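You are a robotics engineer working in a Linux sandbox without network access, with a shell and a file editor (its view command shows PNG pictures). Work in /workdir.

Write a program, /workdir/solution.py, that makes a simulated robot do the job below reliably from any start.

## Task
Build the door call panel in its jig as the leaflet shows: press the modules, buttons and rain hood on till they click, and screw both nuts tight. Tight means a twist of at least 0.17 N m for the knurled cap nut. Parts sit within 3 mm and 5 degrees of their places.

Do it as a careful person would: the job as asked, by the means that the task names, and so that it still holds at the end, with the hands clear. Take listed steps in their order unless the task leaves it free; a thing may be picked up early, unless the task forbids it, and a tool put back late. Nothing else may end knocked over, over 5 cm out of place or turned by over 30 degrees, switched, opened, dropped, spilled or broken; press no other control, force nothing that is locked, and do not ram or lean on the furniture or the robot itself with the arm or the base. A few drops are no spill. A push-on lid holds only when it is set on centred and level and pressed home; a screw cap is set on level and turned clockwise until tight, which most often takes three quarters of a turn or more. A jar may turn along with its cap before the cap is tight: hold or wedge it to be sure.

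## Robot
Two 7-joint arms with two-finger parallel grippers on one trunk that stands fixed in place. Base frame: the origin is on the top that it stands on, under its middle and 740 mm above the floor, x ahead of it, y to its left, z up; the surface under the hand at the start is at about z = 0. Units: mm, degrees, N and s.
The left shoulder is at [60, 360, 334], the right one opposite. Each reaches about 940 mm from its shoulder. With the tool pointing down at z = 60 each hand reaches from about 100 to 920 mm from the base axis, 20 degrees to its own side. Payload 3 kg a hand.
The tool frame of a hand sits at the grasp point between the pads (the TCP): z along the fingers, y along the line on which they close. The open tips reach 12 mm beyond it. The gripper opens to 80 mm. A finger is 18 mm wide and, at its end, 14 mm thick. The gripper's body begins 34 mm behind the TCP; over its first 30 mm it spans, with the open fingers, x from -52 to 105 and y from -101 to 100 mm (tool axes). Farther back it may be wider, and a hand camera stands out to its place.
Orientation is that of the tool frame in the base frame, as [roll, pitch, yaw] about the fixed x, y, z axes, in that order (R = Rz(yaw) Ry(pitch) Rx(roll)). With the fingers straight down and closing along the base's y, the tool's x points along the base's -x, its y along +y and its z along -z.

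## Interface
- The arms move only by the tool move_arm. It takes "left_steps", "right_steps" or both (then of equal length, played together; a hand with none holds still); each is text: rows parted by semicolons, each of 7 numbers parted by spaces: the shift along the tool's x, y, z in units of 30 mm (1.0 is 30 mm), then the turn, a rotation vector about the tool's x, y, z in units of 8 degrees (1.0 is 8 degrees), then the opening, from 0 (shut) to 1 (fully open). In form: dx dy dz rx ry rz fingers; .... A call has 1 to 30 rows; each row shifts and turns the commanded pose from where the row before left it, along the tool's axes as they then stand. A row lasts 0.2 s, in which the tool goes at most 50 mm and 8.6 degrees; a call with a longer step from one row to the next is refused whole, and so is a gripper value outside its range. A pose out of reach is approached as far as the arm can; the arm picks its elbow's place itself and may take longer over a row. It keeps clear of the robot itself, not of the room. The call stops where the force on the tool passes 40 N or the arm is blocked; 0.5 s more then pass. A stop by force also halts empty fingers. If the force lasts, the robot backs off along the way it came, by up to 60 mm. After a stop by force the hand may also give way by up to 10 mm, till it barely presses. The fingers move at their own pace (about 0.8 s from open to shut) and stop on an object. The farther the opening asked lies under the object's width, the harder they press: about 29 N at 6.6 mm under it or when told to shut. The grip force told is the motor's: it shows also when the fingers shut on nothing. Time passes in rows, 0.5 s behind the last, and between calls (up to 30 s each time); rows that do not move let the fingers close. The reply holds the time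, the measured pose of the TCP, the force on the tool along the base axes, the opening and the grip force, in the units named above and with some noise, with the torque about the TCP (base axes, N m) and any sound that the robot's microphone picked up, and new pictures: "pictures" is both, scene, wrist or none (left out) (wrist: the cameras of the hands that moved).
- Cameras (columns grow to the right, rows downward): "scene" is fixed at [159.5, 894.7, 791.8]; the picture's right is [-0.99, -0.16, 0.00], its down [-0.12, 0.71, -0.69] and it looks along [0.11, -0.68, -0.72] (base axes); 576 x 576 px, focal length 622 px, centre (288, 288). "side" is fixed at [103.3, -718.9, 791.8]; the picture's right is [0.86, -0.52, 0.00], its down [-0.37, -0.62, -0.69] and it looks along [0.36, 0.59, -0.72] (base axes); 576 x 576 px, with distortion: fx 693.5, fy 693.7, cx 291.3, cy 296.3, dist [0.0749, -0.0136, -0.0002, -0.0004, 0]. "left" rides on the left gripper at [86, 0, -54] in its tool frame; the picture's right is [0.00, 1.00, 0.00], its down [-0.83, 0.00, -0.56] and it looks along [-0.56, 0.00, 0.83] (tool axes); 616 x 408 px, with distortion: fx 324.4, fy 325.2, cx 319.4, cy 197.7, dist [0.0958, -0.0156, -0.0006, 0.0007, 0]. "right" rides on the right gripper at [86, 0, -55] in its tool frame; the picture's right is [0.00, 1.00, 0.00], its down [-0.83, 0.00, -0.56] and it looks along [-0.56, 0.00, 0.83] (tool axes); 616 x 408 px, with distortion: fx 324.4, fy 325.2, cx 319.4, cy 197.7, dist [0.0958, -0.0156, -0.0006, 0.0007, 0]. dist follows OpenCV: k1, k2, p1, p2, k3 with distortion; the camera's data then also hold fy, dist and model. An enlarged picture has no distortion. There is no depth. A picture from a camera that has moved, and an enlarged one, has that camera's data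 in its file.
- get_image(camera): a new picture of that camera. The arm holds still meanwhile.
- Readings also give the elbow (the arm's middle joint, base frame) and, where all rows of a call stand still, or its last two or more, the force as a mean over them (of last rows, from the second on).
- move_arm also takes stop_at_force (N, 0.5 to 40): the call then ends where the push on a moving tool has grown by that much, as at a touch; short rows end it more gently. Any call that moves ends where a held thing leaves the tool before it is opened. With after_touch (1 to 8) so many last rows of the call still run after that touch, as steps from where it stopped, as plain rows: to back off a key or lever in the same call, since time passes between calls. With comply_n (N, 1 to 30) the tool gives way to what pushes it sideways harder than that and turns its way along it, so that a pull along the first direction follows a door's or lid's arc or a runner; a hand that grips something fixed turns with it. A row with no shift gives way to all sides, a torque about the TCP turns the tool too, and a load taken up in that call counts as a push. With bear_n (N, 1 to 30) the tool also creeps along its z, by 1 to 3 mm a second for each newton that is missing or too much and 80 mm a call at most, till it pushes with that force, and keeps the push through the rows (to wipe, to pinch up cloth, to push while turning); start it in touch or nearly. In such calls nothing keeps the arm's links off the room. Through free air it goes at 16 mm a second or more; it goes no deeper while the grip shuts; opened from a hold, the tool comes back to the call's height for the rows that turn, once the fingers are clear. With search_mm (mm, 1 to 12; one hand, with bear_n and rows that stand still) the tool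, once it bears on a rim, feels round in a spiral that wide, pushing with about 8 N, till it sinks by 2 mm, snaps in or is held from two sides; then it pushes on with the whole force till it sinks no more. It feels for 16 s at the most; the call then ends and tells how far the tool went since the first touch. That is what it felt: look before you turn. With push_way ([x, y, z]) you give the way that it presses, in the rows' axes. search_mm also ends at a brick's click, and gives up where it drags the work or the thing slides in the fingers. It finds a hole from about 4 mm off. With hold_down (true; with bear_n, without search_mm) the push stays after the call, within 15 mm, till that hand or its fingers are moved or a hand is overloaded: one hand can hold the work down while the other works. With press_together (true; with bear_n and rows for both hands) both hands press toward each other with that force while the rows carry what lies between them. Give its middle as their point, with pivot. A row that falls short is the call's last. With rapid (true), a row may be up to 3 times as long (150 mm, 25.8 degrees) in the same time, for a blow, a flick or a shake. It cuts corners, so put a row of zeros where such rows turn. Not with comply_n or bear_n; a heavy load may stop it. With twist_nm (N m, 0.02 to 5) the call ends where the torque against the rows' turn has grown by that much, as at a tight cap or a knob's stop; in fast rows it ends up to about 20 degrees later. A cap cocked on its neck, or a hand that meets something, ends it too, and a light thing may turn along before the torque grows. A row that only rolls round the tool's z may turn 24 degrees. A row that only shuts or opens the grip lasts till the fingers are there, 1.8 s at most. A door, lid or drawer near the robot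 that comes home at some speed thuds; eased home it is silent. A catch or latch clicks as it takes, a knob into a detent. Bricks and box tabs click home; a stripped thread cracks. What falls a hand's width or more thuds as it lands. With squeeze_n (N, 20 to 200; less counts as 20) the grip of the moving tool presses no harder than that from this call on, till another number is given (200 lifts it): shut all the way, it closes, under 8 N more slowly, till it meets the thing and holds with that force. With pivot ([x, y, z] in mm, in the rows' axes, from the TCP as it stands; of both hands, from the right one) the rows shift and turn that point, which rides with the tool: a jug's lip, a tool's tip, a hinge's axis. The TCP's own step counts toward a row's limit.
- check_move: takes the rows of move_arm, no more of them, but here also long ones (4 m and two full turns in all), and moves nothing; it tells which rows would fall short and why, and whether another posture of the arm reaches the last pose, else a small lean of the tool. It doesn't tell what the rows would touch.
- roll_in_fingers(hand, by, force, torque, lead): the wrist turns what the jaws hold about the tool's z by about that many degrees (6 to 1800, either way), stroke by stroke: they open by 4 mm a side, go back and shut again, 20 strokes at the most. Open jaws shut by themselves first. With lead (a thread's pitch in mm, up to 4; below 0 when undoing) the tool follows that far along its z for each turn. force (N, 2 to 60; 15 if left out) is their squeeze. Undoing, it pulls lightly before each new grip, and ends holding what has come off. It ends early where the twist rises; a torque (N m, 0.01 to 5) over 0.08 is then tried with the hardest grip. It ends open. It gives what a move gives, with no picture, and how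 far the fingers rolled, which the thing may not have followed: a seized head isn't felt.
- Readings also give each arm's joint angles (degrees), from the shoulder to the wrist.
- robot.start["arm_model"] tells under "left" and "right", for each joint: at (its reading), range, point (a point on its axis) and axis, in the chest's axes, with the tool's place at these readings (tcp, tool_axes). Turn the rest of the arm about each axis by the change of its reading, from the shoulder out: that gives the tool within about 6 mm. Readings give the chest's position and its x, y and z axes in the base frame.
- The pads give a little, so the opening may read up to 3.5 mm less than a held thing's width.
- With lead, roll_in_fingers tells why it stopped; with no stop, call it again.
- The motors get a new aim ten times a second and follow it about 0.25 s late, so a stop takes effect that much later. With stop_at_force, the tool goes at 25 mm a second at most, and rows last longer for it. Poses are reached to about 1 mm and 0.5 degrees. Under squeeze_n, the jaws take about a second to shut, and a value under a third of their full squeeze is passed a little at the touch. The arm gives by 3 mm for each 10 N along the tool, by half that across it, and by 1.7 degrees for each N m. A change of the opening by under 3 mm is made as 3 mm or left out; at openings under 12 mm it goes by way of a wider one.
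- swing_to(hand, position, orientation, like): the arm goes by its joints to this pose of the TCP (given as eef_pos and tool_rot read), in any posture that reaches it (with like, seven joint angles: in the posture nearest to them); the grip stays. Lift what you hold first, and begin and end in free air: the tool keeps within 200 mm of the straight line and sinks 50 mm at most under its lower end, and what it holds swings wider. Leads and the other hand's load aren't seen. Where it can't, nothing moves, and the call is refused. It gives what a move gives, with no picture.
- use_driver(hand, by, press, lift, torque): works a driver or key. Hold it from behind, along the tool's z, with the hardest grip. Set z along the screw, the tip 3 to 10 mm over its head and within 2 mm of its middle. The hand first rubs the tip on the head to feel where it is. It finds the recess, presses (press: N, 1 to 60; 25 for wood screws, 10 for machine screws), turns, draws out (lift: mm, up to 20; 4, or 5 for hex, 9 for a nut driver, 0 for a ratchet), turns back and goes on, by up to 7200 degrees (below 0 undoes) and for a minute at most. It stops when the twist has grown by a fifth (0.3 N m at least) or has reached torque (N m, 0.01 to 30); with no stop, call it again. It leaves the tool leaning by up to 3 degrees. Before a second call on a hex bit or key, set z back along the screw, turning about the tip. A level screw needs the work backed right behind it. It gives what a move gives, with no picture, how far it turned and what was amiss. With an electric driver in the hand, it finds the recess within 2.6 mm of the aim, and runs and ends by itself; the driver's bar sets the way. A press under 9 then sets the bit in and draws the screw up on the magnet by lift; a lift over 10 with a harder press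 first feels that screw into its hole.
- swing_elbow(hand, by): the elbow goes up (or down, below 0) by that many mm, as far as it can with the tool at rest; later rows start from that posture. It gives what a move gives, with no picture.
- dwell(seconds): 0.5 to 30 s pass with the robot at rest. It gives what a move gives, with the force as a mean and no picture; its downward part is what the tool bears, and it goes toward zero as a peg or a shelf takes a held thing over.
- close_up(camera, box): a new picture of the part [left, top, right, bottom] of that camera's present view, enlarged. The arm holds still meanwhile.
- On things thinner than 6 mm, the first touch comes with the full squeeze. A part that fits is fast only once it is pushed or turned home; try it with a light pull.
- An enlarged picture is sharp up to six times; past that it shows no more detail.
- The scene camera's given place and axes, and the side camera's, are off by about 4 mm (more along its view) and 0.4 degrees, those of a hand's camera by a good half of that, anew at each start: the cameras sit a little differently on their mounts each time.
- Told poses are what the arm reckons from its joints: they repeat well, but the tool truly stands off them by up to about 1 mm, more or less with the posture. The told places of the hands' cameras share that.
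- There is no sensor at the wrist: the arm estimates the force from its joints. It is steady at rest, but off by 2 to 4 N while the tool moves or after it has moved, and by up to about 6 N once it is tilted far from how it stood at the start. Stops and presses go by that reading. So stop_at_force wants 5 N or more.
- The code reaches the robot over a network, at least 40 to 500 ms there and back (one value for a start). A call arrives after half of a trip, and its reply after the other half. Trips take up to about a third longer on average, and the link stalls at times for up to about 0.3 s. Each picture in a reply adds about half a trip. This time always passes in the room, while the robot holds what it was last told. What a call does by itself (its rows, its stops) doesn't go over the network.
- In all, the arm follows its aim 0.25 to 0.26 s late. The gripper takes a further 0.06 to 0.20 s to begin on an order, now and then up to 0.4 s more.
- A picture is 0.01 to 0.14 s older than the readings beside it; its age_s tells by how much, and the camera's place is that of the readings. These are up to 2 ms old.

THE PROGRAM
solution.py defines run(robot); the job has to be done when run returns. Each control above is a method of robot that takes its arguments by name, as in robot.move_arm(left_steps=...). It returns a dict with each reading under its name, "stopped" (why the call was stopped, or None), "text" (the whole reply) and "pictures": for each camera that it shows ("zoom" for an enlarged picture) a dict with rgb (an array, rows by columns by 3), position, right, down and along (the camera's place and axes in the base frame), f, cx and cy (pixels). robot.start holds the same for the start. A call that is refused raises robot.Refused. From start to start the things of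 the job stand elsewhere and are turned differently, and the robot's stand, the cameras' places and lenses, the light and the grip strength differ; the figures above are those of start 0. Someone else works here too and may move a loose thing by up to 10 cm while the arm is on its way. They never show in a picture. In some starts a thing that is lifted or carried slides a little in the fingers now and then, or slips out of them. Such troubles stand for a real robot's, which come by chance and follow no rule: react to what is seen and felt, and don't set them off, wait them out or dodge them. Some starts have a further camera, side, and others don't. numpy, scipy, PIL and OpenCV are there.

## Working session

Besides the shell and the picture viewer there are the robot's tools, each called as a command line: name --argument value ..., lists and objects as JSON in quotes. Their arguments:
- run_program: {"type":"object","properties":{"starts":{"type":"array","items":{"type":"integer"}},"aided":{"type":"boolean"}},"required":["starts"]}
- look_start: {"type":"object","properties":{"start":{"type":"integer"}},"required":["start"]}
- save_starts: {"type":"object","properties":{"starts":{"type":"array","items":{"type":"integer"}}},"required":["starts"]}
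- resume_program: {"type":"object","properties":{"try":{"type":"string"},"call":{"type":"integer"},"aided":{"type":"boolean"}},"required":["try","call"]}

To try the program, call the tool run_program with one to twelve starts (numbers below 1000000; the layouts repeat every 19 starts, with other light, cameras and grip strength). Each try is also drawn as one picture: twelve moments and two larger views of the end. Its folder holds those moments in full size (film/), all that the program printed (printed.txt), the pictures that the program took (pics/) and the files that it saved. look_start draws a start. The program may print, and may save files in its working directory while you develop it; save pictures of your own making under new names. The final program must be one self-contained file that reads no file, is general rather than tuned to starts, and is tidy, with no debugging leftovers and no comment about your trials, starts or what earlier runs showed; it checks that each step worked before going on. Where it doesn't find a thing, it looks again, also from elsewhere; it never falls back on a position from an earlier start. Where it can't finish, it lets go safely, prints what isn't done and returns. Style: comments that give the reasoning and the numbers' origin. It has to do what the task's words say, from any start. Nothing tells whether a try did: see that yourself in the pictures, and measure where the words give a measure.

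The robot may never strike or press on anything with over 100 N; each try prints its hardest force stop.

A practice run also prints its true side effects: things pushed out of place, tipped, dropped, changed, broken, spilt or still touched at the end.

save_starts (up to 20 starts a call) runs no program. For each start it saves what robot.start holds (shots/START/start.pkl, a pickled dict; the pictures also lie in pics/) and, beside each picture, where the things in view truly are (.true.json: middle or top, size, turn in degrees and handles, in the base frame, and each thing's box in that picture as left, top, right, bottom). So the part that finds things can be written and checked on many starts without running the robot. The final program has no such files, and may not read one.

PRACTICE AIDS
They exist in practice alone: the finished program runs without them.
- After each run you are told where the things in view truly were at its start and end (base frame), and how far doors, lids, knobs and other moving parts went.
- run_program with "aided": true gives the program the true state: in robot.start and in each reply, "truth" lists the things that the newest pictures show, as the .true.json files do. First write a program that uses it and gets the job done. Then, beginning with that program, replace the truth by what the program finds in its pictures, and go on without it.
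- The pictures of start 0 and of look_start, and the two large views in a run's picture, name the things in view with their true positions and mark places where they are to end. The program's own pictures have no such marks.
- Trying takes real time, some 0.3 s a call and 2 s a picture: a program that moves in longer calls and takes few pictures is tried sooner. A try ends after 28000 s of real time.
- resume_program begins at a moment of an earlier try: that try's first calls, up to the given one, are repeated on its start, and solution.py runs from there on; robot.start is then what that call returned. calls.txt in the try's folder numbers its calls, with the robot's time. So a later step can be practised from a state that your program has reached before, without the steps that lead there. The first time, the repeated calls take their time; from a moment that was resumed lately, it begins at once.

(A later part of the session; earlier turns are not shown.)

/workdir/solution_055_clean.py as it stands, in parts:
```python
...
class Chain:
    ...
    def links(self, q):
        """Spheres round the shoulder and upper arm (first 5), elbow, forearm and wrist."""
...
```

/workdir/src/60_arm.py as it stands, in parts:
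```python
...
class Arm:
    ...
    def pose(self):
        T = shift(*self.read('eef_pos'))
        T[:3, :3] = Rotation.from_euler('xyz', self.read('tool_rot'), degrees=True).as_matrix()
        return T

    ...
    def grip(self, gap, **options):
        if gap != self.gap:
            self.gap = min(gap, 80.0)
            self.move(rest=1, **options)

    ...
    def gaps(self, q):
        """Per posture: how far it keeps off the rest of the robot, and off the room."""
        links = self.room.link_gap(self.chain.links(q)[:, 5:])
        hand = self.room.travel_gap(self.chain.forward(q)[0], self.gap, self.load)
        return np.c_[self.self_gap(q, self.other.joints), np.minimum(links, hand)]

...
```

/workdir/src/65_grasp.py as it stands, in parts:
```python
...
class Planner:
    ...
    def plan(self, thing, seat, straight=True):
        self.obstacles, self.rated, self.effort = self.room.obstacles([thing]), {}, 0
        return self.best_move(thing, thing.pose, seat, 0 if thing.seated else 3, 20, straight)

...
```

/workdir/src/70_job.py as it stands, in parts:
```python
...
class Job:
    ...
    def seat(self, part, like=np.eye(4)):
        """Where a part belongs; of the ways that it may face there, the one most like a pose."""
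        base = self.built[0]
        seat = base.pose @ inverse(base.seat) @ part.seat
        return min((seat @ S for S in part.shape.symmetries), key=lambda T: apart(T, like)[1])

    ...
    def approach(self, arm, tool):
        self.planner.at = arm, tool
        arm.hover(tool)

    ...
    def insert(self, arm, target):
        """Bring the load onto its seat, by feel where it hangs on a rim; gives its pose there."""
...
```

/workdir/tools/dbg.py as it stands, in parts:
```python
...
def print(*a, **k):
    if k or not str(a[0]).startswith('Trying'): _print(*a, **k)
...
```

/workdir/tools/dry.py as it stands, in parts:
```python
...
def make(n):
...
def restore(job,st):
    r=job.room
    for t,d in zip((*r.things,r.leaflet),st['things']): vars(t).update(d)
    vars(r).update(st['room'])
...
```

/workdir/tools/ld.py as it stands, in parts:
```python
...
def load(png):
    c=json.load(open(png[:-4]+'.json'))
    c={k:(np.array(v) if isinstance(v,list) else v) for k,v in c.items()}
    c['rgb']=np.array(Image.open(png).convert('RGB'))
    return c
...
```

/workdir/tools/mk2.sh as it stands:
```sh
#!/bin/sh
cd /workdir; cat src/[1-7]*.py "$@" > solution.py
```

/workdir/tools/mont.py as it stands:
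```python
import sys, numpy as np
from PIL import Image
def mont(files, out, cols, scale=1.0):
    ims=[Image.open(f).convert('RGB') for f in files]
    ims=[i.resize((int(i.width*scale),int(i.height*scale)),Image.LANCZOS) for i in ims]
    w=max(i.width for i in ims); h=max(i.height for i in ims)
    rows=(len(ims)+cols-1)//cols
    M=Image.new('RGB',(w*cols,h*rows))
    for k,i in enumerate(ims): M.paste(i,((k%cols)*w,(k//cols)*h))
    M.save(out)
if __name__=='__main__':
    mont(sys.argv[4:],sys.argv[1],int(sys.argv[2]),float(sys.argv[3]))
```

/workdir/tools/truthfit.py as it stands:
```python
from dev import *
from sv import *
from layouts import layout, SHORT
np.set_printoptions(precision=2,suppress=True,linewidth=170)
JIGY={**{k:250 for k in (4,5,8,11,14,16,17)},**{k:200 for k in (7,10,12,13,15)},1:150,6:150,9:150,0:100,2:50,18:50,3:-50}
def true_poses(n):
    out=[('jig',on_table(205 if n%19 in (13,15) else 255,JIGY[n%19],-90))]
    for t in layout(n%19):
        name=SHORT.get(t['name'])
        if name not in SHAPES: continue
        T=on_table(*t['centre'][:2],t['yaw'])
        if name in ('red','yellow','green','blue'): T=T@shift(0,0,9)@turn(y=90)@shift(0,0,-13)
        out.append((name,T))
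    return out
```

```bash
cd /workdir; for n in 4200 4202 4203 4204 4205 4206; do echo == $n; awk '/HARNESS k/{p=1} p' runs/057_start$n/log.txt | grep -v -E "identify|random_route|grip |lower" | cut -c1-175 | sed 's/ by \[.*//' | head -26; done
```

```text
== 4200
  63   94.7 HARNESS k 5
  63   94.7 HARNESS left cost 2.3 w 48 G 34.4 0.0 19.5 180.0 -30.0 0.0 -> 445.1 168.4 142.0 60.0 90.0 0.0
  81  132.9   fit reach fascia sup 0.91
  95  153.7   fit view_load fascia sup 0.69
 100  166.0 HARNESS right cost 3.0 w 48 G -64.6 0.0 1.7 0.0 -30.0 180.0 -> 430.0 440.0 19.5 180.0 0.0 90.0
 123  208.2   fit reach fascia sup 0.33
 138  233.1   fit view_load fascia sup 0.48
 138  233.1   fit view_load fascia sup 0.48
 138  233.1   fit view_load fascia sup 0.47
 138  233.1   fit view_load fascia sup 0.48
 138  233.1   fit view_load fascia sup 0.49
 138  233.1   fit view_load fascia sup 0.47
 138  233.1   fit view_load fascia sup 0.48
 143  245.0 HARNESS done 5
 175  294.5   inspect fascia 0.50 guess 430.2 403.6 -0.9 -0.0 -0.0 -89.9 now 430.0 425.1 20.7 -179.1 0.4 -89.9 [[430.0, 440.0, 10.0], 90.0, 180]
 196  332.6   inspect fascia 0.65 guess 431.7 441.6 37.2 -176.6 -5.5 91.1 now 430.3 440.4 20.9 179.6 0.1 90.0 [[430.0, 440.0, 10.0], 90.0, 180]
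 196  332.6 PLAN fascia cpu 52 right cost 7.1 w 48 lean -30/60 G -64.6 0.0 1.7 0.0 -30.0 180.0 -> 445.1 168.4 142.0 60.0 90.0 0.0
 219  381.9   fit reach fascia sup 0.71
 234  405.3   fit view_load fascia sup 0.53
 234  405.3   fit view_load fascia sup 0.54
 234  405.3   fit view_load fascia sup 0.71
 234  405.3   fit view_load fascia sup 0.52
 234  405.3   fit view_load fascia sup 0.70
 234  405.3   fit view_load fascia sup 0.52
 234  405.3   fit view_load fascia sup 0.67
 234  405.3   fit view_load fascia sup 0.62
== 4202
  67   97.6 HARNESS k 5
  67   97.6 HARNESS right cost 2.5 w 48 G -65.6 0.0 19.5 180.0 -30.0 0.0 -> 320.2 240.0 142.0 -0.0 90.0 0.0
  75  112.6   fit reach fascia sup 0.92
  90  135.5   fit view_load fascia sup 0.77
  95  147.2 HARNESS right cost 5.8 w 48 G -9.7 0.0 0.0 0.0 45.0 0.0 -> 470.0 -520.0 19.5 -180.0 0.0 -150.0
 107  165.5   fit reach fascia sup 0.63
 120  189.4   fit view_load fascia sup 0.73
 125  200.2 HARNESS done 5
 139  216.2   inspect fascia 0.58 guess 466.2 -522.9 -0.2 0.0 0.0 29.8 now 470.6 -520.3 20.8 179.5 -0.0 -150.2 [[471.0, -520.0, 10.0], -150.0, 180]
 139  216.2 PLAN fascia cpu 37 right cost 6.9 w 48 lean 30/-60 G -4.6 0.0 1.7 0.0 30.0 0.0 -> 470.0 -529.8 142.0 -90.0 90.0 0.0
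 145  236.9   fit reach fascia sup 0.77
 159  258.3   fit view_load fascia sup 0.68
 164  271.4 PLAN fascia cpu 42 right cost 8.1 w 48 lean 60/-30 G -65.6 0.0 19.5 180.0 30.0 180.0 -> 590.0 -460.0 0.0 0.0 0.0 -90.0
 172  285.6   fit reach fascia sup 0.40
 185  307.7   fit view_load fascia sup 0.57
 203  344.1 END cpu 43
== 4203
  62   90.8 HARNESS k 5
  62   90.8 HARNESS left cost 2.7 w 48 G -5.6 0.0 19.5 180.0 -30.0 0.0 -> 465.1 471.6 142.0 -60.0 90.0 0.0
  79  125.4   fit reach fascia sup 0.91
  92  147.3   fit view_load fascia sup 0.67
  97  158.9 HARNESS left cost 3.4 w 48 G -65.6 0.0 0.0 0.0 -30.0 180.0 -> 410.0 620.0 19.5 -180.0 0.0 -150.0
 106  173.5   fit reach fascia sup 0.37
 120  195.4   fit view_load fascia sup 0.63
 125  205.7 HARNESS done 5
 140  224.7   inspect fascia 0.63 guess 394.9 611.8 0.4 0.0 0.0 -149.8 now 412.1 621.9 20.8 178.6 0.3 -149.9 [[413.0, 622.0, 10.0], -150.0, 180]
 140  224.7 PLAN fascia cpu 39 left cost 8.6 w 48 lean 30/-60 G -5.6 0.0 0.0 0.0 30.0 0.0 -> 270.0 -9.8 142.0 -90.0 90.0 0.0
 146  248.6   fit reach fascia sup 0.69
 161  270.1   fit view_load fascia sup 0.69
 164  274.9 TROUBLE something lies in the way on the table
 172  286.1   fit view_load fascia sup 0.39
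 172  286.1   fit view_load fascia sup 0.49
 172  286.1   fit view_load fascia sup 0.49
 172  286.1   fit view_load fascia sup 0.47
 172  286.1   fit view_load fascia sup 0.49
 172  286.1   fit view_load fascia sup 0.56
 172  286.1   fit view_load fascia sup 0.55
 172  286.1   fit view_load fascia sup 0.56
 172  286.1   fit view_load fascia sup 0.58
 172  286.1   fit view_load fascia sup 0.57
 177  296.8 PLAN fascia cpu 45 left cost 10.0 w 48 lean 30/-60 G -4.6 0.0 1.7 0.0 30.0 0.0 -> 274.9 -8.4 142.0 -120.0 90.0 0.0
 182  303.9   fit reach fascia sup 0.64
 197  324.9   fit view_load fascia sup 0.53
== 4204
  85  132.9 HARNESS k 5
  85  132.9 HARNESS left cost 2.1 w 48 G -4.6 0.0 17.8 180.0 -30.0 0.0 -> 461.6 495.1 142.0 -30.0 90.0 0.0
  91  144.5   fit reach fascia sup 0.88
 105  167.4   fit view_load fascia sup 0.72
 110  179.8 HARNESS no move
 110  179.8 HARNESS done 5
 127  202.6   inspect fascia 0.26 guess 471.2 499.4 0.1 -0.0 -0.0 69.3 now 471.2 499.4 0.1 -0.0 -0.0 69.3
 146  241.0   inspect fascia 0.18 guess 669.2 749.0 44.0 -69.5 4.1 -53.4 now 471.2 499.4 0.1 -0.0 -0.0 69.3
 156  264.7   inspect fascia 0.19 guess 668.9 732.9 92.2 -113.2 -4.8 128.7 now 471.2 499.4 0.1 -0.0 -0.0 69.3
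 166  288.4   inspect fascia 0.22 guess 703.9 698.3 73.4 -176.5 5.3 -77.2 now 471.2 499.4 0.1 -0.0 -0.0 69.3
 176  313.0   inspect fascia 0.21 guess 471.2 499.4 0.1 -0.0 -0.0 69.3 now 471.2 499.4 0.1 -0.0 -0.0 69.3
 205  372.0   fit chart_mat leaflet sup 0.72
 260  462.8   fit chart_mat leaflet sup 0.81
 306  541.1   inspect fascia 0.13 guess 681.5 -235.7 -0.0 -0.0 0.0 110.6 now 681.5 -235.7 -0.0 -0.0 0.0 110.6
 338  605.9   inspect fascia 0.17 guess 85.8 415.1 77.9 -160.4 -0.4 63.5 now 681.5 -235.7 -0.0 -0.0 0.0 110.6
 349  631.2   inspect fascia 0.16 guess 79.6 430.5 32.7 -160.9 -3.1 68.0 now 681.5 -235.7 -0.0 -0.0 0.0 110.6
 360  655.9   inspect fascia 0.16 guess 80.8 463.6 47.3 -70.4 -0.2 70.3 now 681.5 -235.7 -0.0 -0.0 0.0 110.6
 379  698.9   inspect fascia 0.13 guess 681.5 -235.7 -0.0 -0.0 0.0 110.6 now 681.5 -235.7 -0.0 -0.0 0.0 110.6
 379  698.9 PLAN fascia cpu 156 right cost 3.0 w 48 lean 0/0 G 40.0 0.0 17.5 180.0 0.0 180.0 -> 610.0 -240.0 0.0 0.0 0.0 180.0
 385  719.5   fit reach fascia sup 0.07
 385  719.5 TROUBLE the fascia is not where it was
 418  763.0   inspect fascia 0.15 guess 694.9 -379.7 58.9 -18.6 3.0 96.7
 444  817.7   inspect fascia 0.19 guess 753.2 -42.9 28.5 -148.5 -0.5 -92.2
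 464  863.9   inspect fascia 0.14 guess 741.2 -384.7 30.5 156.2 1.7 77.1
 503  940.6   fit chart_mat leaflet sup 0.73
 558 1035.1   fit chart_mat leaflet sup 0.89
== 4205
  67   90.1 HARNESS k 5
  67   90.1 HARNESS left cost 2.1 w 48 G -4.6 0.0 17.8 180.0 -30.0 0.0 -> 501.6 435.1 142.0 -30.0 90.0 0.0
  82  119.3   fit reach fascia sup 0.90
  96  137.5   fit view_load fascia sup 0.74
 101  149.2 HARNESS right cost 4.2 w 48 G -65.6 0.0 0.0 0.0 -30.0 180.0 -> 270.0 -240.0 19.5 180.0 0.0 150.0
 121  184.8   fit reach fascia sup 0.28
 134  204.9   fit view_load fascia sup 0.49
 134  204.9   fit view_load fascia sup 0.84
 134  204.9   fit view_load fascia sup 0.53
 134  204.9   fit view_load fascia sup 0.83
 134  204.9   fit view_load fascia sup 0.55
 134  204.9   fit view_load fascia sup 0.83
 134  204.9   fit view_load fascia sup 0.52
 134  204.9   fit view_load fascia sup 0.45
 134  204.9   fit view_load fascia sup 0.86
 139  216.2 HARNESS done 5
 153  232.6   inspect fascia 0.38 guess 305.9 -259.9 -0.9 0.0 -0.0 149.9 now 305.9 -259.9 -0.9 0.0 -0.0 149.9 [[268.0, -239.0, 10.0], 150.0, 180]
 165  258.0   inspect fascia 0.43 guess 305.9 -259.9 -0.9 0.0 -0.0 149.9 now 305.9 -259.9 -0.9 0.0 -0.0 149.9 [[268.0, -239.0, 10.0], 150.0, 180]
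 184  291.9   inspect fascia 0.59 guess 275.2 -244.3 32.7 -167.4 0.4 -30.7 now 268.3 -238.0 19.7 -178.9 0.2 150.0 [[268.0, -239.0, 10.0], 150.0, 180]
 184  291.9 PLAN fascia cpu 68 left cost 8.1 w 48 lean -30/60 G -65.6 0.0 0.0 0.0 -30.0 180.0 -> 490.0 -69.8 142.0 -90.0 90.0 0.0
 209  346.9   fit reach fascia sup 0.71
 224  368.2   fit view_load fascia sup 0.62
 229  380.5 PLAN fascia cpu 72 right cost 6.5 w 48 lean -60/30 G -5.6 0.0 19.5 180.0 -30.0 0.0 -> 610.0 -220.0 0.0 0.0 0.0 90.0
 243  411.0     travel r z 299.6 F [-2.3, 1.5, -0.3] M [0.13, -0.4, 0.21] o 55.9 0.1 STOP the right wrist leant on something, up to 173 N hardest press of base, trunk or arm s
 243  411.0 TROUBLE the right arm stopped on its way
 243  411.0 PLAN fascia cpu 77 right cost 7.5 w 48 lean -60/30 G -5.6 0.0 19.5 180.0 -30.0 0.0 -> 610.0 -220.0 0.0 0.0 0.0 90.0
== 4206
  60   83.8 HARNESS k 5
  60   83.8 HARNESS left cost 2.7 w 48 G -5.6 0.0 19.5 180.0 -30.0 0.0 -> 465.1 108.4 142.0 60.0 90.0 0.0
  62   93.0     travel r z 416.3 F [-0.9, -0.2, 0.7] M [0.05, -0.21, 0.03] o 80.0 0.0  head pan, tilt: [13.3, 61.2]
  63   94.9     travel r z 397.0 F [-0.8, -0.2, 0.4] M [0.16, -0.2, 0.15] o 80.0 0.1  head pan, tilt: [13.3, 61.2]
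  64   97.3     travel r z 377.0 F [-0.8, 1.1, 1.5] M [-0.1, -0.27, -0.1] o 80.0 0.1  head pan, tilt: [13.3, 61.2]
  65  100.2     travel r z 357.3 F [-1.4, 1.0, 1.2] M [-0.05, -0.36, 0.05] o 80.0 0.1  head pan, tilt: [13.3, 61.2]
  66  101.9     travel r z 337.3 F [0.3, 0.8, 0.6] M [0.0, -0.14, 0.13] o 80.0 0.0  head pan, tilt: [13.3, 61.2]
  67  104.3     travel r z 318.4 F [-0.2, -0.3, 1.0] M [0.14, -0.26, 0.01] o 80.0 0.0  head pan, tilt: [13.3, 61.2]
  68  106.0     travel r z 298.7 F [-0.3, 0.2, 1.7] M [-0.07, -0.25, -0.01] o 80.0 0.1  head pan, tilt: [13.3, 61.2]
  69  107.6     travel r z 298.6 F [-1.5, 0.7, 0.6] M [0.18, -0.41, 0.0] o 80.0 0.0  head pan, tilt: [13.3, 61.2]
  70  109.8     travel l z 269.4 F [0.7, -1.0, 1.2] M [-0.05, 0.04, -0.01] o 55.9 0.2  head pan, tilt: [13.3, 61.2]
  71  112.3     travel l z 239.2 F [-0.8, -0.9, 0.2] M [-0.07, 0.01, 0.0] o 55.9 0.1  head pan, tilt: [13.3, 61.2]
  72  114.2     travel l z 209.7 F [-1.6, 0.5, 1.1] M [-0.17, 0.0, 0.07] o 55.9 0.0  head pan, tilt: [13.3, 61.2]
  73  117.2     travel l z 179.9 F [-1.7, -0.9, 0.1] M [-0.12, -0.15, -0.01] o 55.9 0.1  head pan, tilt: [13.3, 61.2]
  74  119.9     travel l z 149.6 F [0.4, -1.6, -0.6] M [0.02, 0.05, -0.18] o 55.9 0.0  head pan, tilt: [13.3, 61.2]
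  75  121.1     travel l z 79.6 F [-0.7, -0.4, 0.4] M [-0.15, 0.03, -0.02] o 55.9 0.0  head pan, tilt: [13.3, 61.2]
  77  122.3     reach l z 79.4 F [-1.0, -0.7, 0.0] M [-0.16, 0.03, -0.01] o 55.9 0.1  head pan, tilt: [13.3, 61.2]
  78  122.3   fit reach fascia sup 0.92
  79  123.5     reach l z 79.6 F [-1.1, 0.2, 0.9] M [-0.06, -0.04, -0.03] o 55.9 0.1  head pan, tilt: [13.3, 61.2]
  83  131.7     rise l z 79.7 F [-1.2, -2.2, -1.8] M [0.05, -0.11, -0.13] o 47.9 31.1  head pan, tilt: [13.3, 61.2]
  84  133.9     travel l z 149.8 F [-1.2, -0.3, -1.7] M [-0.11, -0.03, -0.14] o 47.9 31.4  head pan, tilt: [13.3, 61.2]
  85  136.6     travel l z 165.4 F [0.9, -1.2, -2.2] M [0.01, 0.14, -0.16] o 47.9 30.8  head pan, tilt: [13.3, 61.2]
  86  139.0     travel l z 181.5 F [-0.1, -0.6, -0.6] M [-0.05, 0.01, 0.01] o 47.9 31.2  head pan, tilt: [13.3, 61.2]
  87  139.8     travel l z 181.6 F [-0.3, -0.8, -0.6] M [-0.01, 0.0, 0.0] o 47.9 31.0  head pan, tilt: [13.3, 61.2]
  88  140.7     travel l z 181.6 F [-0.3, -0.8, -0.6] M [-0.01, 0.0, -0.02] o 47.9 31.2  head pan, tilt: [13.3, 61.2]
  89  141.6     travel l z 181.6 F [-0.3, -0.7, -0.6] M [-0.01, 0.0, -0.02] o 47.9 30.7  head pan, tilt: [13.3, 61.2]
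```

```bash
cd /workdir; grep -l -i -E "leant|hardest press" runs/*/log.txt | tr '\n' ' '; echo; grep -H -i "leant" runs/*/log.txt | cut -c1-250; echo; ls runs/0*/log.txt | wc -l; awk '$1>=229' runs/057_start4205/log.txt | cut -c1-230 | head -20; sed -n 228,250p runs/057_start4205/calls.txt | tr '\n' ';'; echo; sed -n 60,129p src/50_chain.py
```

```text
runs/057_start4205/log.txt 
runs/057_start4205/log.txt: 243  411.0     travel r z 299.6 F [-2.3, 1.5, -0.3] M [0.13, -0.4, 0.21] o 55.9 0.1 STOP the right wrist leant on something, up to 173 N hardest press of base, trunk or arm so far: 58 N stopped (right hand): the arm was bl

107
 229  380.5 PLAN fascia cpu 72 right cost 6.5 w 48 lean -60/30 G -5.6 0.0 19.5 180.0 -30.0 0.0 -> 610.0 -220.0 0.0 0.0 0.0 90.0
 243  411.0     travel r z 299.6 F [-2.3, 1.5, -0.3] M [0.13, -0.4, 0.21] o 55.9 0.1 STOP the right wrist leant on something, up to 173 N hardest press of base, trunk or arm so far: 58 N stopped (right hand): the arm was blocked; 
 243  411.0 TROUBLE the right arm stopped on its way
 243  411.0 PLAN fascia cpu 77 right cost 7.5 w 48 lean -60/30 G -5.6 0.0 19.5 180.0 -30.0 0.0 -> 610.0 -220.0 0.0 0.0 0.0 90.0
 244  417.3     travel r z 299.8 F [-2.8, -0.3, -0.6] M [0.32, -0.27, 0.32] o 55.9 0.0  hardest press of base, trunk or arm so far: 58 N
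 245  418.8     travel r z 300.1 F [-0.6, 0.3, 1.6] M [0.34, -0.15, 0.15] o 55.9 0.1  hardest press of base, trunk or arm so far: 58 N
 246  419.8     travel r z 208.0 F [-2.2, 0.6, 2.3] M [0.41, -0.19, 0.32] o 55.9 0.1  hardest press of base, trunk or arm so far: 58 N
 248  421.0     reach r z 207.5 F [-2.1, 0.3, 2.1] M [0.31, -0.22, 0.32] o 55.9 0.0  hardest press of base, trunk or arm so far: 58 N
 249  421.0   fit reach fascia sup 0.71 by [-2.30 0.77 -0.22 -0.01 0.04 0.06] 487.7 -69.0 141.8 99.5 90.0 -170.4
 250  422.2     reach r z 207.5 F [-1.9, -0.4, 1.0] M [0.4, -0.31, 0.33] o 55.9 0.1  hardest press of base, trunk or arm so far: 58 N
 253  428.1     grip r z 147.8 F [-3.8, 1.8, -0.4] M [0.09, -0.23, 0.47] o 47.8 28.2  hardest press of base, trunk or arm so far: 58 N
 254  429.7     rise r z 217.5 F [-2.1, -0.6, 0.5] M [0.45, -0.36, 0.2] o 47.8 27.9  hardest press of base, trunk or arm so far: 58 N
 255  431.6     travel r z 205.7 F [-0.8, 1.3, -0.8] M [0.16, -0.25, 0.27] o 47.8 28.0  hardest press of base, trunk or arm so far: 58 N
 256  433.4     travel r z 193.9 F [-3.5, 1.4, -1.5] M [0.04, -0.4, 0.28] o 47.8 28.4  hardest press of base, trunk or arm so far: 58 N
 257  435.2     travel r z 181.6 F [1.2, 2.3, -1.0] M [-0.2, -0.06, 0.05] o 47.8 27.7  hardest press of base, trunk or arm so far: 58 N
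 258  437.6     travel r z 165.8 F [-1.1, 0.3, -1.6] M [-0.22, -0.4, 0.24] o 47.8 27.7  hardest press of base, trunk or arm so far: 58 N
 259  440.1     travel r z 150.0 F [-2.2, 1.4, -2.1] M [-0.22, -0.41, 0.01] o 47.8 28.3  hardest press of base, trunk or arm so far: 58 N
 260  441.1     travel r z 79.7 F [-2.2, 0.4, 1.0] M [-0.33, -0.18, -0.03] o 47.8 28.1  hardest press of base, trunk or arm so far: 58 N
 262  442.4     view_load r z 79.2 F [-2.0, 0.4, 1.0] M [-0.26, -0.22, -0.04] o 47.8 27.7  hardest press of base, trunk or arm so far: 58 N
 263  442.4   fit view_load fascia sup 0.74 by [0.41 -0.29 0.38 0.09 -0.76 -0.02] 
228 378.2 s move_arm;229 380.5 s move_arm;230 385.0 s move_arm;231 387.0 s swing_to;232 388.7 s swing_to;233 391.0 s swing_to;234 392.6 s swing_to;235 394.2 s swing_to;236 395.9 s swing_to;237 397.3 s swing_to;238 400.1 s swing_to;239 400.9 s swing_to;240 404.2 s swing_to;241 406.0 s swing_to;242 408.6 s swing_to;243 411.0 s swing_to;244 417.3 s swing_to;245 418.8 s swing_to;246 419.8 s swing_to;247 419.9 s check_move;248 421.0 s dwell;249 421.2 s close_up;250 422.2 s move_arm;

    def forward(self, q):
        """Tool poses, and the joints' points and axes."""
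        angle = np.radians(np.atleast_2d(q) - self.at)[..., None, None]
        T = np.tile(np.eye(4), (len(angle), 1, 1))
        R, p = T[:, :3, :3], T[:, :3, 3]
        points, axes = [], []
        for i, K in enumerate(self.cross):
            points.append(R @ self.points[i] + p)
            axes.append(R @ self.axes[i])
            R = R @ (np.eye(3) + np.sin(angle[:, i]) * K + (1 - np.cos(angle[:, i])) * K @ K)
            p = points[-1] - R @ self.points[i]
        T[:, :3, :3], T[:, :3, 3] = R, p
        return T @ self.tool, np.stack(points, 1), np.stack(axes, 1)

    def solve(self, targets, seeds, free=False):
        """Damped Newton steps from the seeds; gives the postures and which reach their target.

        The third joint keeps its value, which settles the elbow; with `free` all seven move as
        little as they can, as they do under move_arm. The last joint may wind without end here.
        """
        low, high = np.r_[self.low[:6] + 3, -np.inf], np.r_[self.high[:6] - 3, np.inf]
        q = np.array(seeds, float, ndmin=2)
        for _ in range(25):
            T, points, axes = self.forward(q)
            # A turn is weighed as the way it makes 250 mm out, about the hand's length.
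            error = np.hstack([targets[..., :3, 3] - T[:, :3, 3], 250 * Rotation.from_matrix(
                targets[..., :3, :3] @ T[:, :3, :3].transpose(0, 2, 1)).as_rotvec()])
            miss = np.linalg.norm(error, axis=1)
            if miss.max() < 0.3:
                break
            J = np.concatenate([np.cross(axes, T[:, None, :3, 3] - points), 250 * axes], 2)
            J[:, 2] *= free
            step = J @ np.linalg.solve(J.transpose(0, 2, 1) @ J + 30 * np.eye(6), error[..., None])
            step = np.degrees(step[..., 0])
            step /= np.maximum(np.abs(step).max(1, keepdims=True) / 30, 1)
            q = np.clip(q + step, low, high)
        return q, miss < 1.0

    def natural(self, targets, elbow=0.0):
        """Postures with the elbow up and the wrist unflipped, and which of them exist."""
        wrist = targets[:, :3, 3] - 210 * targets[:, :3, 2] - self.shoulder
        q = np.tile([0.0, 10, elbow, 125, 0, 45, 0], (len(targets), 1))
        q[:, 0] = np.degrees(np.arctan2(wrist[:, 1], wrist[:, 0])) * self.axes[0, 2] - elbow
        T, _, axes = self.forward(q)
        rest = Rotation.from_matrix(targets[:, :3, :3] @ T[:, :3, :3].transpose(0, 2, 1)).as_quat()
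        q[:, 6] = 2 * np.degrees(np.arctan2((rest[:, :3] * axes[:, 6]).sum(1), rest[:, 3]))
        q, reached = self.solve(targets, q)
        middle = (self.low[6] + self.high[6]) / 2
        q[:, 6] = (q[:, 6] - middle + 180) % 360 - 180 + middle
        return q, reached & (self.slack(q) > 2) & (np.abs(q[:, 4]) < 125)

    def slack(self, q):
        """Degrees to the nearest joint's end."""
        return np.minimum(q - self.low, self.high - q).min(-1)

    def links(self, q):
        """Spheres round the shoulder and upper arm (first 5), elbow, forearm and wrist."""
        T, points, axes = self.forward(q)
        shoulder, upper, elbow, wrist = (points[:, i] for i in (1, 2, 3, 5))
        tcp, back = T[:, :3, 3], -T[:, :3, 2]
        # The forearm passes the wrist on one side, along the sixth axis.
        centres, radii = zip(
            (shoulder - 78 * axes[:, 1], 54), (shoulder + 78 * axes[:, 1], 54),
            *[(shoulder + t * (upper - shoulder), 62) for t in (0.25, 0.5, 0.75)],
            (elbow - 50 * axes[:, 3], 62), (elbow + 50 * axes[:, 3], 62),
            *[(elbow + t * (wrist - elbow) + side * axes[:, 5], radius)
              for t, side, radius in ((0.4, 0, 62), (0.7, 60, 42), (1, 82, 48), (1, 0, 55))],
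            *[(tcp + way * back, radius) for way, radius in ((237, 49), (190, 52), (130, 44))])
        return spheres(np.stack(centres, 1), np.array(radii))
```

View /workdir/runs/057_start4205/film.png

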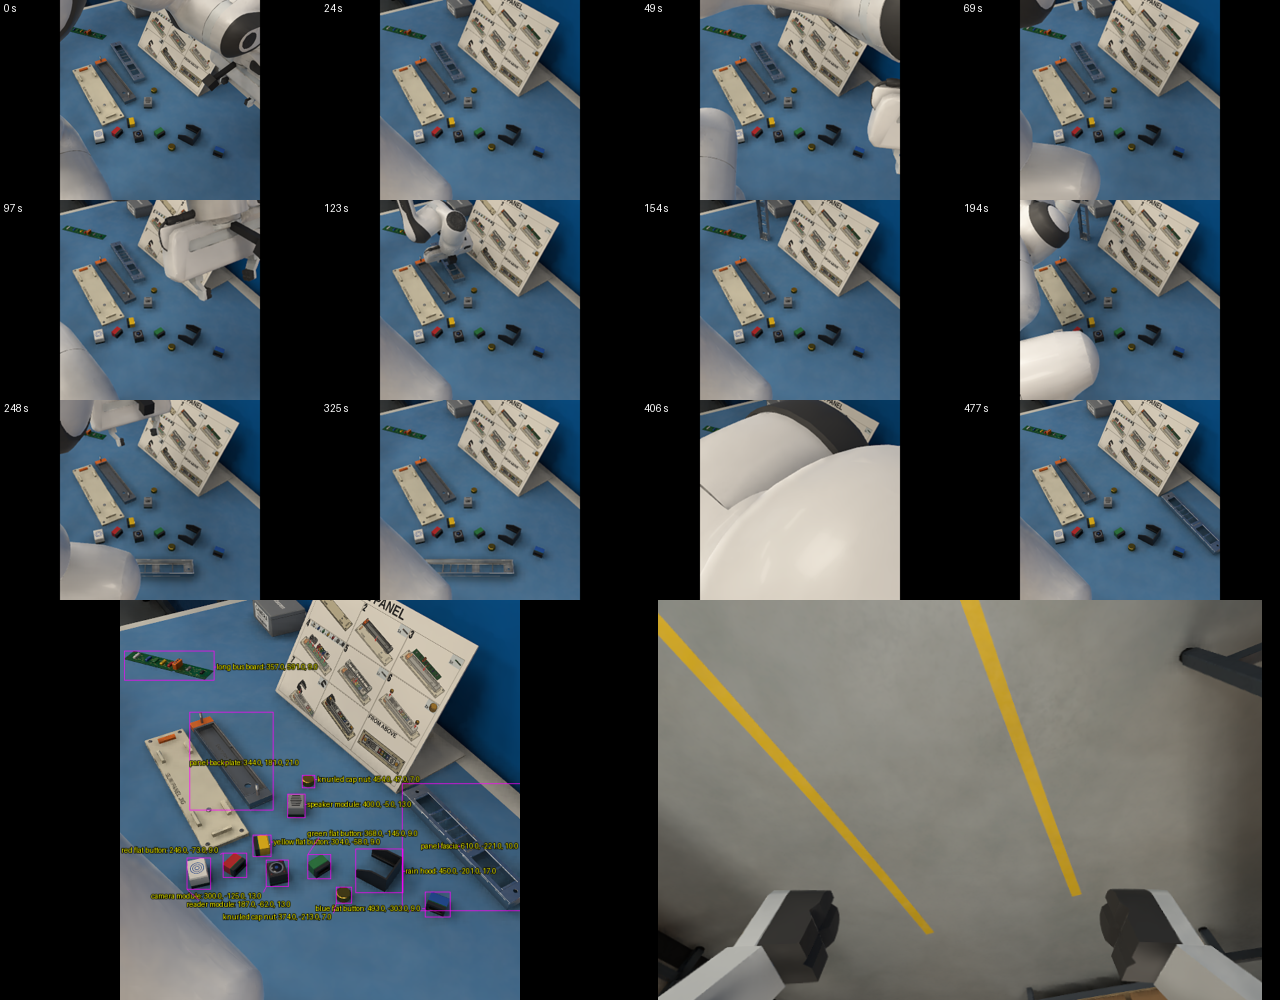

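```bash
cd /workdir; cat > /tmp/tail.py <<'E'


def run(robot):
    s = robot.start
    print(s['text'])
    for c in ('scene', 'side', 'right', 'left'):
        try: robot.get_image(camera=c)
        except robot.Refused as e: print(c, e)
E
tools/mk2.sh /tmp/tail.py; cd tools; cat > /tmp/t4.py <<'E'
import sys; sys.path.insert(0,'/workdir/tools')
from dry import *
r,job=make(4205); restore(job,pickle.load(open('/workdir/runs/057_start4205/state_0229.pkl','rb')))
t=next(p for p in job.parts if p.kind=='fascia'); print('wall',job.room.wall,job.room.mat)
m=job.planner.plan(t,job.seat(t),False); a=m.arm; print(a.name,m.cost)
old=r.swing_to
def sw(hand,position,orientation,like):
    q=np.array(like); L=a.chain.links(q)[0]; print(hand,q.round(),np.round(position),'wrist',L[9:12,:3].round().tolist(),a.gaps(q[None]).round()); return old(hand,position,orientation,like)
r.swing_to=sw; a.grip(56); job.approach(a,t.pose@m.grasp)
E
python3 /tmp/t4.py
```

```text
wall 780.0 [[ -40. -510.]
 [ 745.  805.]]
right 6.4605819731383125
right [-123.   15.    9.  102.  -10.   76.  -78.] [-207. -876.  300.] wrist [[-95.0, -876.0, 511.0], [-171.0, -848.0, 520.0], [-202.0, -935.0, 529.0]] [[244.  20.]]
right [ -88.   18.   18.   98.  -19.   90. -111.] [ 176. -905.  300.] wrist [[293.0, -857.0, 503.0], [221.0, -893.0, 520.0], [261.0, -976.0, 509.0]] [[287.  20.]]
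right [ -53.   23.   27.   95.  -29.  101. -144.] [ 477. -704.  300.] wrist [[568.0, -585.0, 486.0], [546.0, -660.0, 509.0], [629.0, -692.0, 481.0]] [[279.  20.]]
right [ -19.   28.   36.   92.  -40.  111. -176.] [ 592. -376.  300.] wrist [[598.0, -202.0, 464.0], [637.0, -268.0, 492.0], [715.0, -240.0, 450.0]] [[238.  16.]]
right [  16.   34.   44.   91.  -50.  121. -206.] [490. -50. 300.] wrist [[378.0, 107.0, 441.0], [452.0, 89.0, 472.0], [490.0, 155.0, 418.0]] [[221.   5.]]
right [  16.   42.   42.   93.  -52.  114. -200.] [490. -50. 208.] wrist [[383.0, 101.0, 359.0], [461.0, 88.0, 383.0], [490.0, 155.0, 326.0]] [[221.   4.]]
```

resume_program --try "057_start4205" --call 243 --aided true

```text
start 4205: the program ran to its end; ended at 412 s after 4 calls; force stops 0; side effects: none; picture: runs/058_start4205/film.png
truly, at the start (base frame, mm): panel backplate middle [344.0, 181.0, 21.0], turned -88.0 degrees; long bus board middle [357.0, 591.0, 9.0], turned 127.0 degrees; panel fascia middle [439.0, 266.0, 10.0], turned 87.0 degrees; camera module middle [300.0, -125.0, 13.0], turned 167.0 degrees; speaker module middle [400.0, -5.0, 13.0], turned -120.0 degrees; red flat button middle [246.0, -73.0, 9.0], turned 115.0 degrees; yellow flat button middle [304.0, -58.0, 9.0], turned -18.0 degrees; green flat button middle [368.0, -145.0, 9.0], turned 98.0 degrees; blue flat button middle [493.0, -303.0, 9.0], turned 34.0 degrees; reader module middle [187.0, -62.0, 13.0], turned 76.0 degrees; knurled cap nut middle [374.0, -213.0, 7.0], turned -174.0 degrees; knurled cap nut middle [454.0, 47.0, 7.0], turned 1.0 degrees; rain hood middle [450.0, -201.0, 17.0], turned 116.0 degrees; leaflet middle [655.0, 157.0, 133.0], turned -83.0 degrees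; sealed screw tub middle [696.0, -350.0, 32.0], turned -86.0 degrees; wire reel middle [686.0, -460.0, 24.0], turned -83.0 degrees
truly, at the end (base frame, mm): panel backplate middle [344.0, 181.0, 21.0], turned -88.0 degrees; long bus board middle [357.0, 591.0, 9.0], turned 127.0 degrees; panel fascia middle [488.0, -58.0, 142.0], turned -93.0 degrees; camera module middle [300.0, -125.0, 13.0], turned 167.0 degrees; speaker module middle [400.0, -5.0, 13.0], turned -120.0 degrees; red flat button middle [246.0, -73.0, 9.0], turned 115.0 degrees; yellow flat button middle [304.0, -58.0, 9.0], turned -18.0 degrees; green flat button middle [368.0, -145.0, 9.0], turned 98.0 degrees; blue flat button middle [493.0, -303.0, 9.0], turned 34.0 degrees; reader module middle [187.0, -62.0, 13.0], turned 76.0 degrees; knurled cap nut middle [374.0, -213.0, 7.0], turned -174.0 degrees; knurled cap nut middle [454.0, 47.0, 7.0], turned 1.0 degrees; rain hood middle [450.0, -201.0, 17.0], turned 116.0 degrees; wire reel middle [686.0, -460.0, 24.0], turned -83.0 degrees; sealed screw tub middle [696.0, -350.0, 32.0], turned -86.0 degrees
time: 411.0
left_eef_pos: [-504.3, 587.8, 298.0]
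left_tool_rot: [179.9, 0.2, -67.3]
left_contact_force: [0.3, -0.5, 0.1]
left_moment: [0.05, 0.09, -0.22]
left_opening: 56.7
left_grip_force: 0.0
left_joint angles: [-153.0, 12.0, -5.3, 108.2, 1.3, 59.7, -46.2]
left_elbow: [-74.0, 419.0, 625.9]
right_eef_pos: [554.7, -509.0, 299.8]
right_tool_rot: [143.9, 33.5, -21.4]
right_contact_force: [-2.3, 1.5, -0.3]
right_moment: [0.13, -0.4, 0.21]
right_opening: 55.9
right_grip_force: 0.0
right_joint angles: [-31.4, 22.2, 30.1, 98.0, -34.2, 105.7, -165.0]
right_elbow: [240.0, -421.0, 599.0]
the right wrist leant on something, up to 173 N
chest position: [0.0, 0.0, 334.1]
chest axes: [[1.0, 0.0, 0.0], [0.0, 1.0, 0.0], [0.0, 0.0, 1.0]]
hardest press of base, trunk or arm so far: 58 N
stops so far: 1
stopped (right hand): the arm was blocked; the commanded pose is now the measured one
```

```bash
cd /workdir; ls runs/058_start4205/pics; python3 tools/mont.py /tmp/m.png 2 1.0 runs/058_start4205/pics/*.png; cd tools; python3 - <<'E'
from dry import *
r,job=make(4205); a=job.arms[1]; print(a.chain.links(np.array([-31.4, 22.2, 30.1, 98.0, -34.2, 105.7, -165.0]))[0][7:])
E
```

```text
285_scene.json
285_scene.png
286_side.json
286_side.png
287_right.json
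287_right.png
288_left.json
288_left.png
[[ 391.6 -421.7  558.9   62. ]
 [ 492.9 -366.9  508.3   42. ]
 [ 602.1 -347.1  470.4   48. ]
 [ 619.2 -422.5  497.7   55. ]
 [ 703.9 -416.9  459.9   49. ]
 [ 674.3 -435.1  428.3   52. ]
 [ 636.6 -458.3  387.8   44. ]]
```

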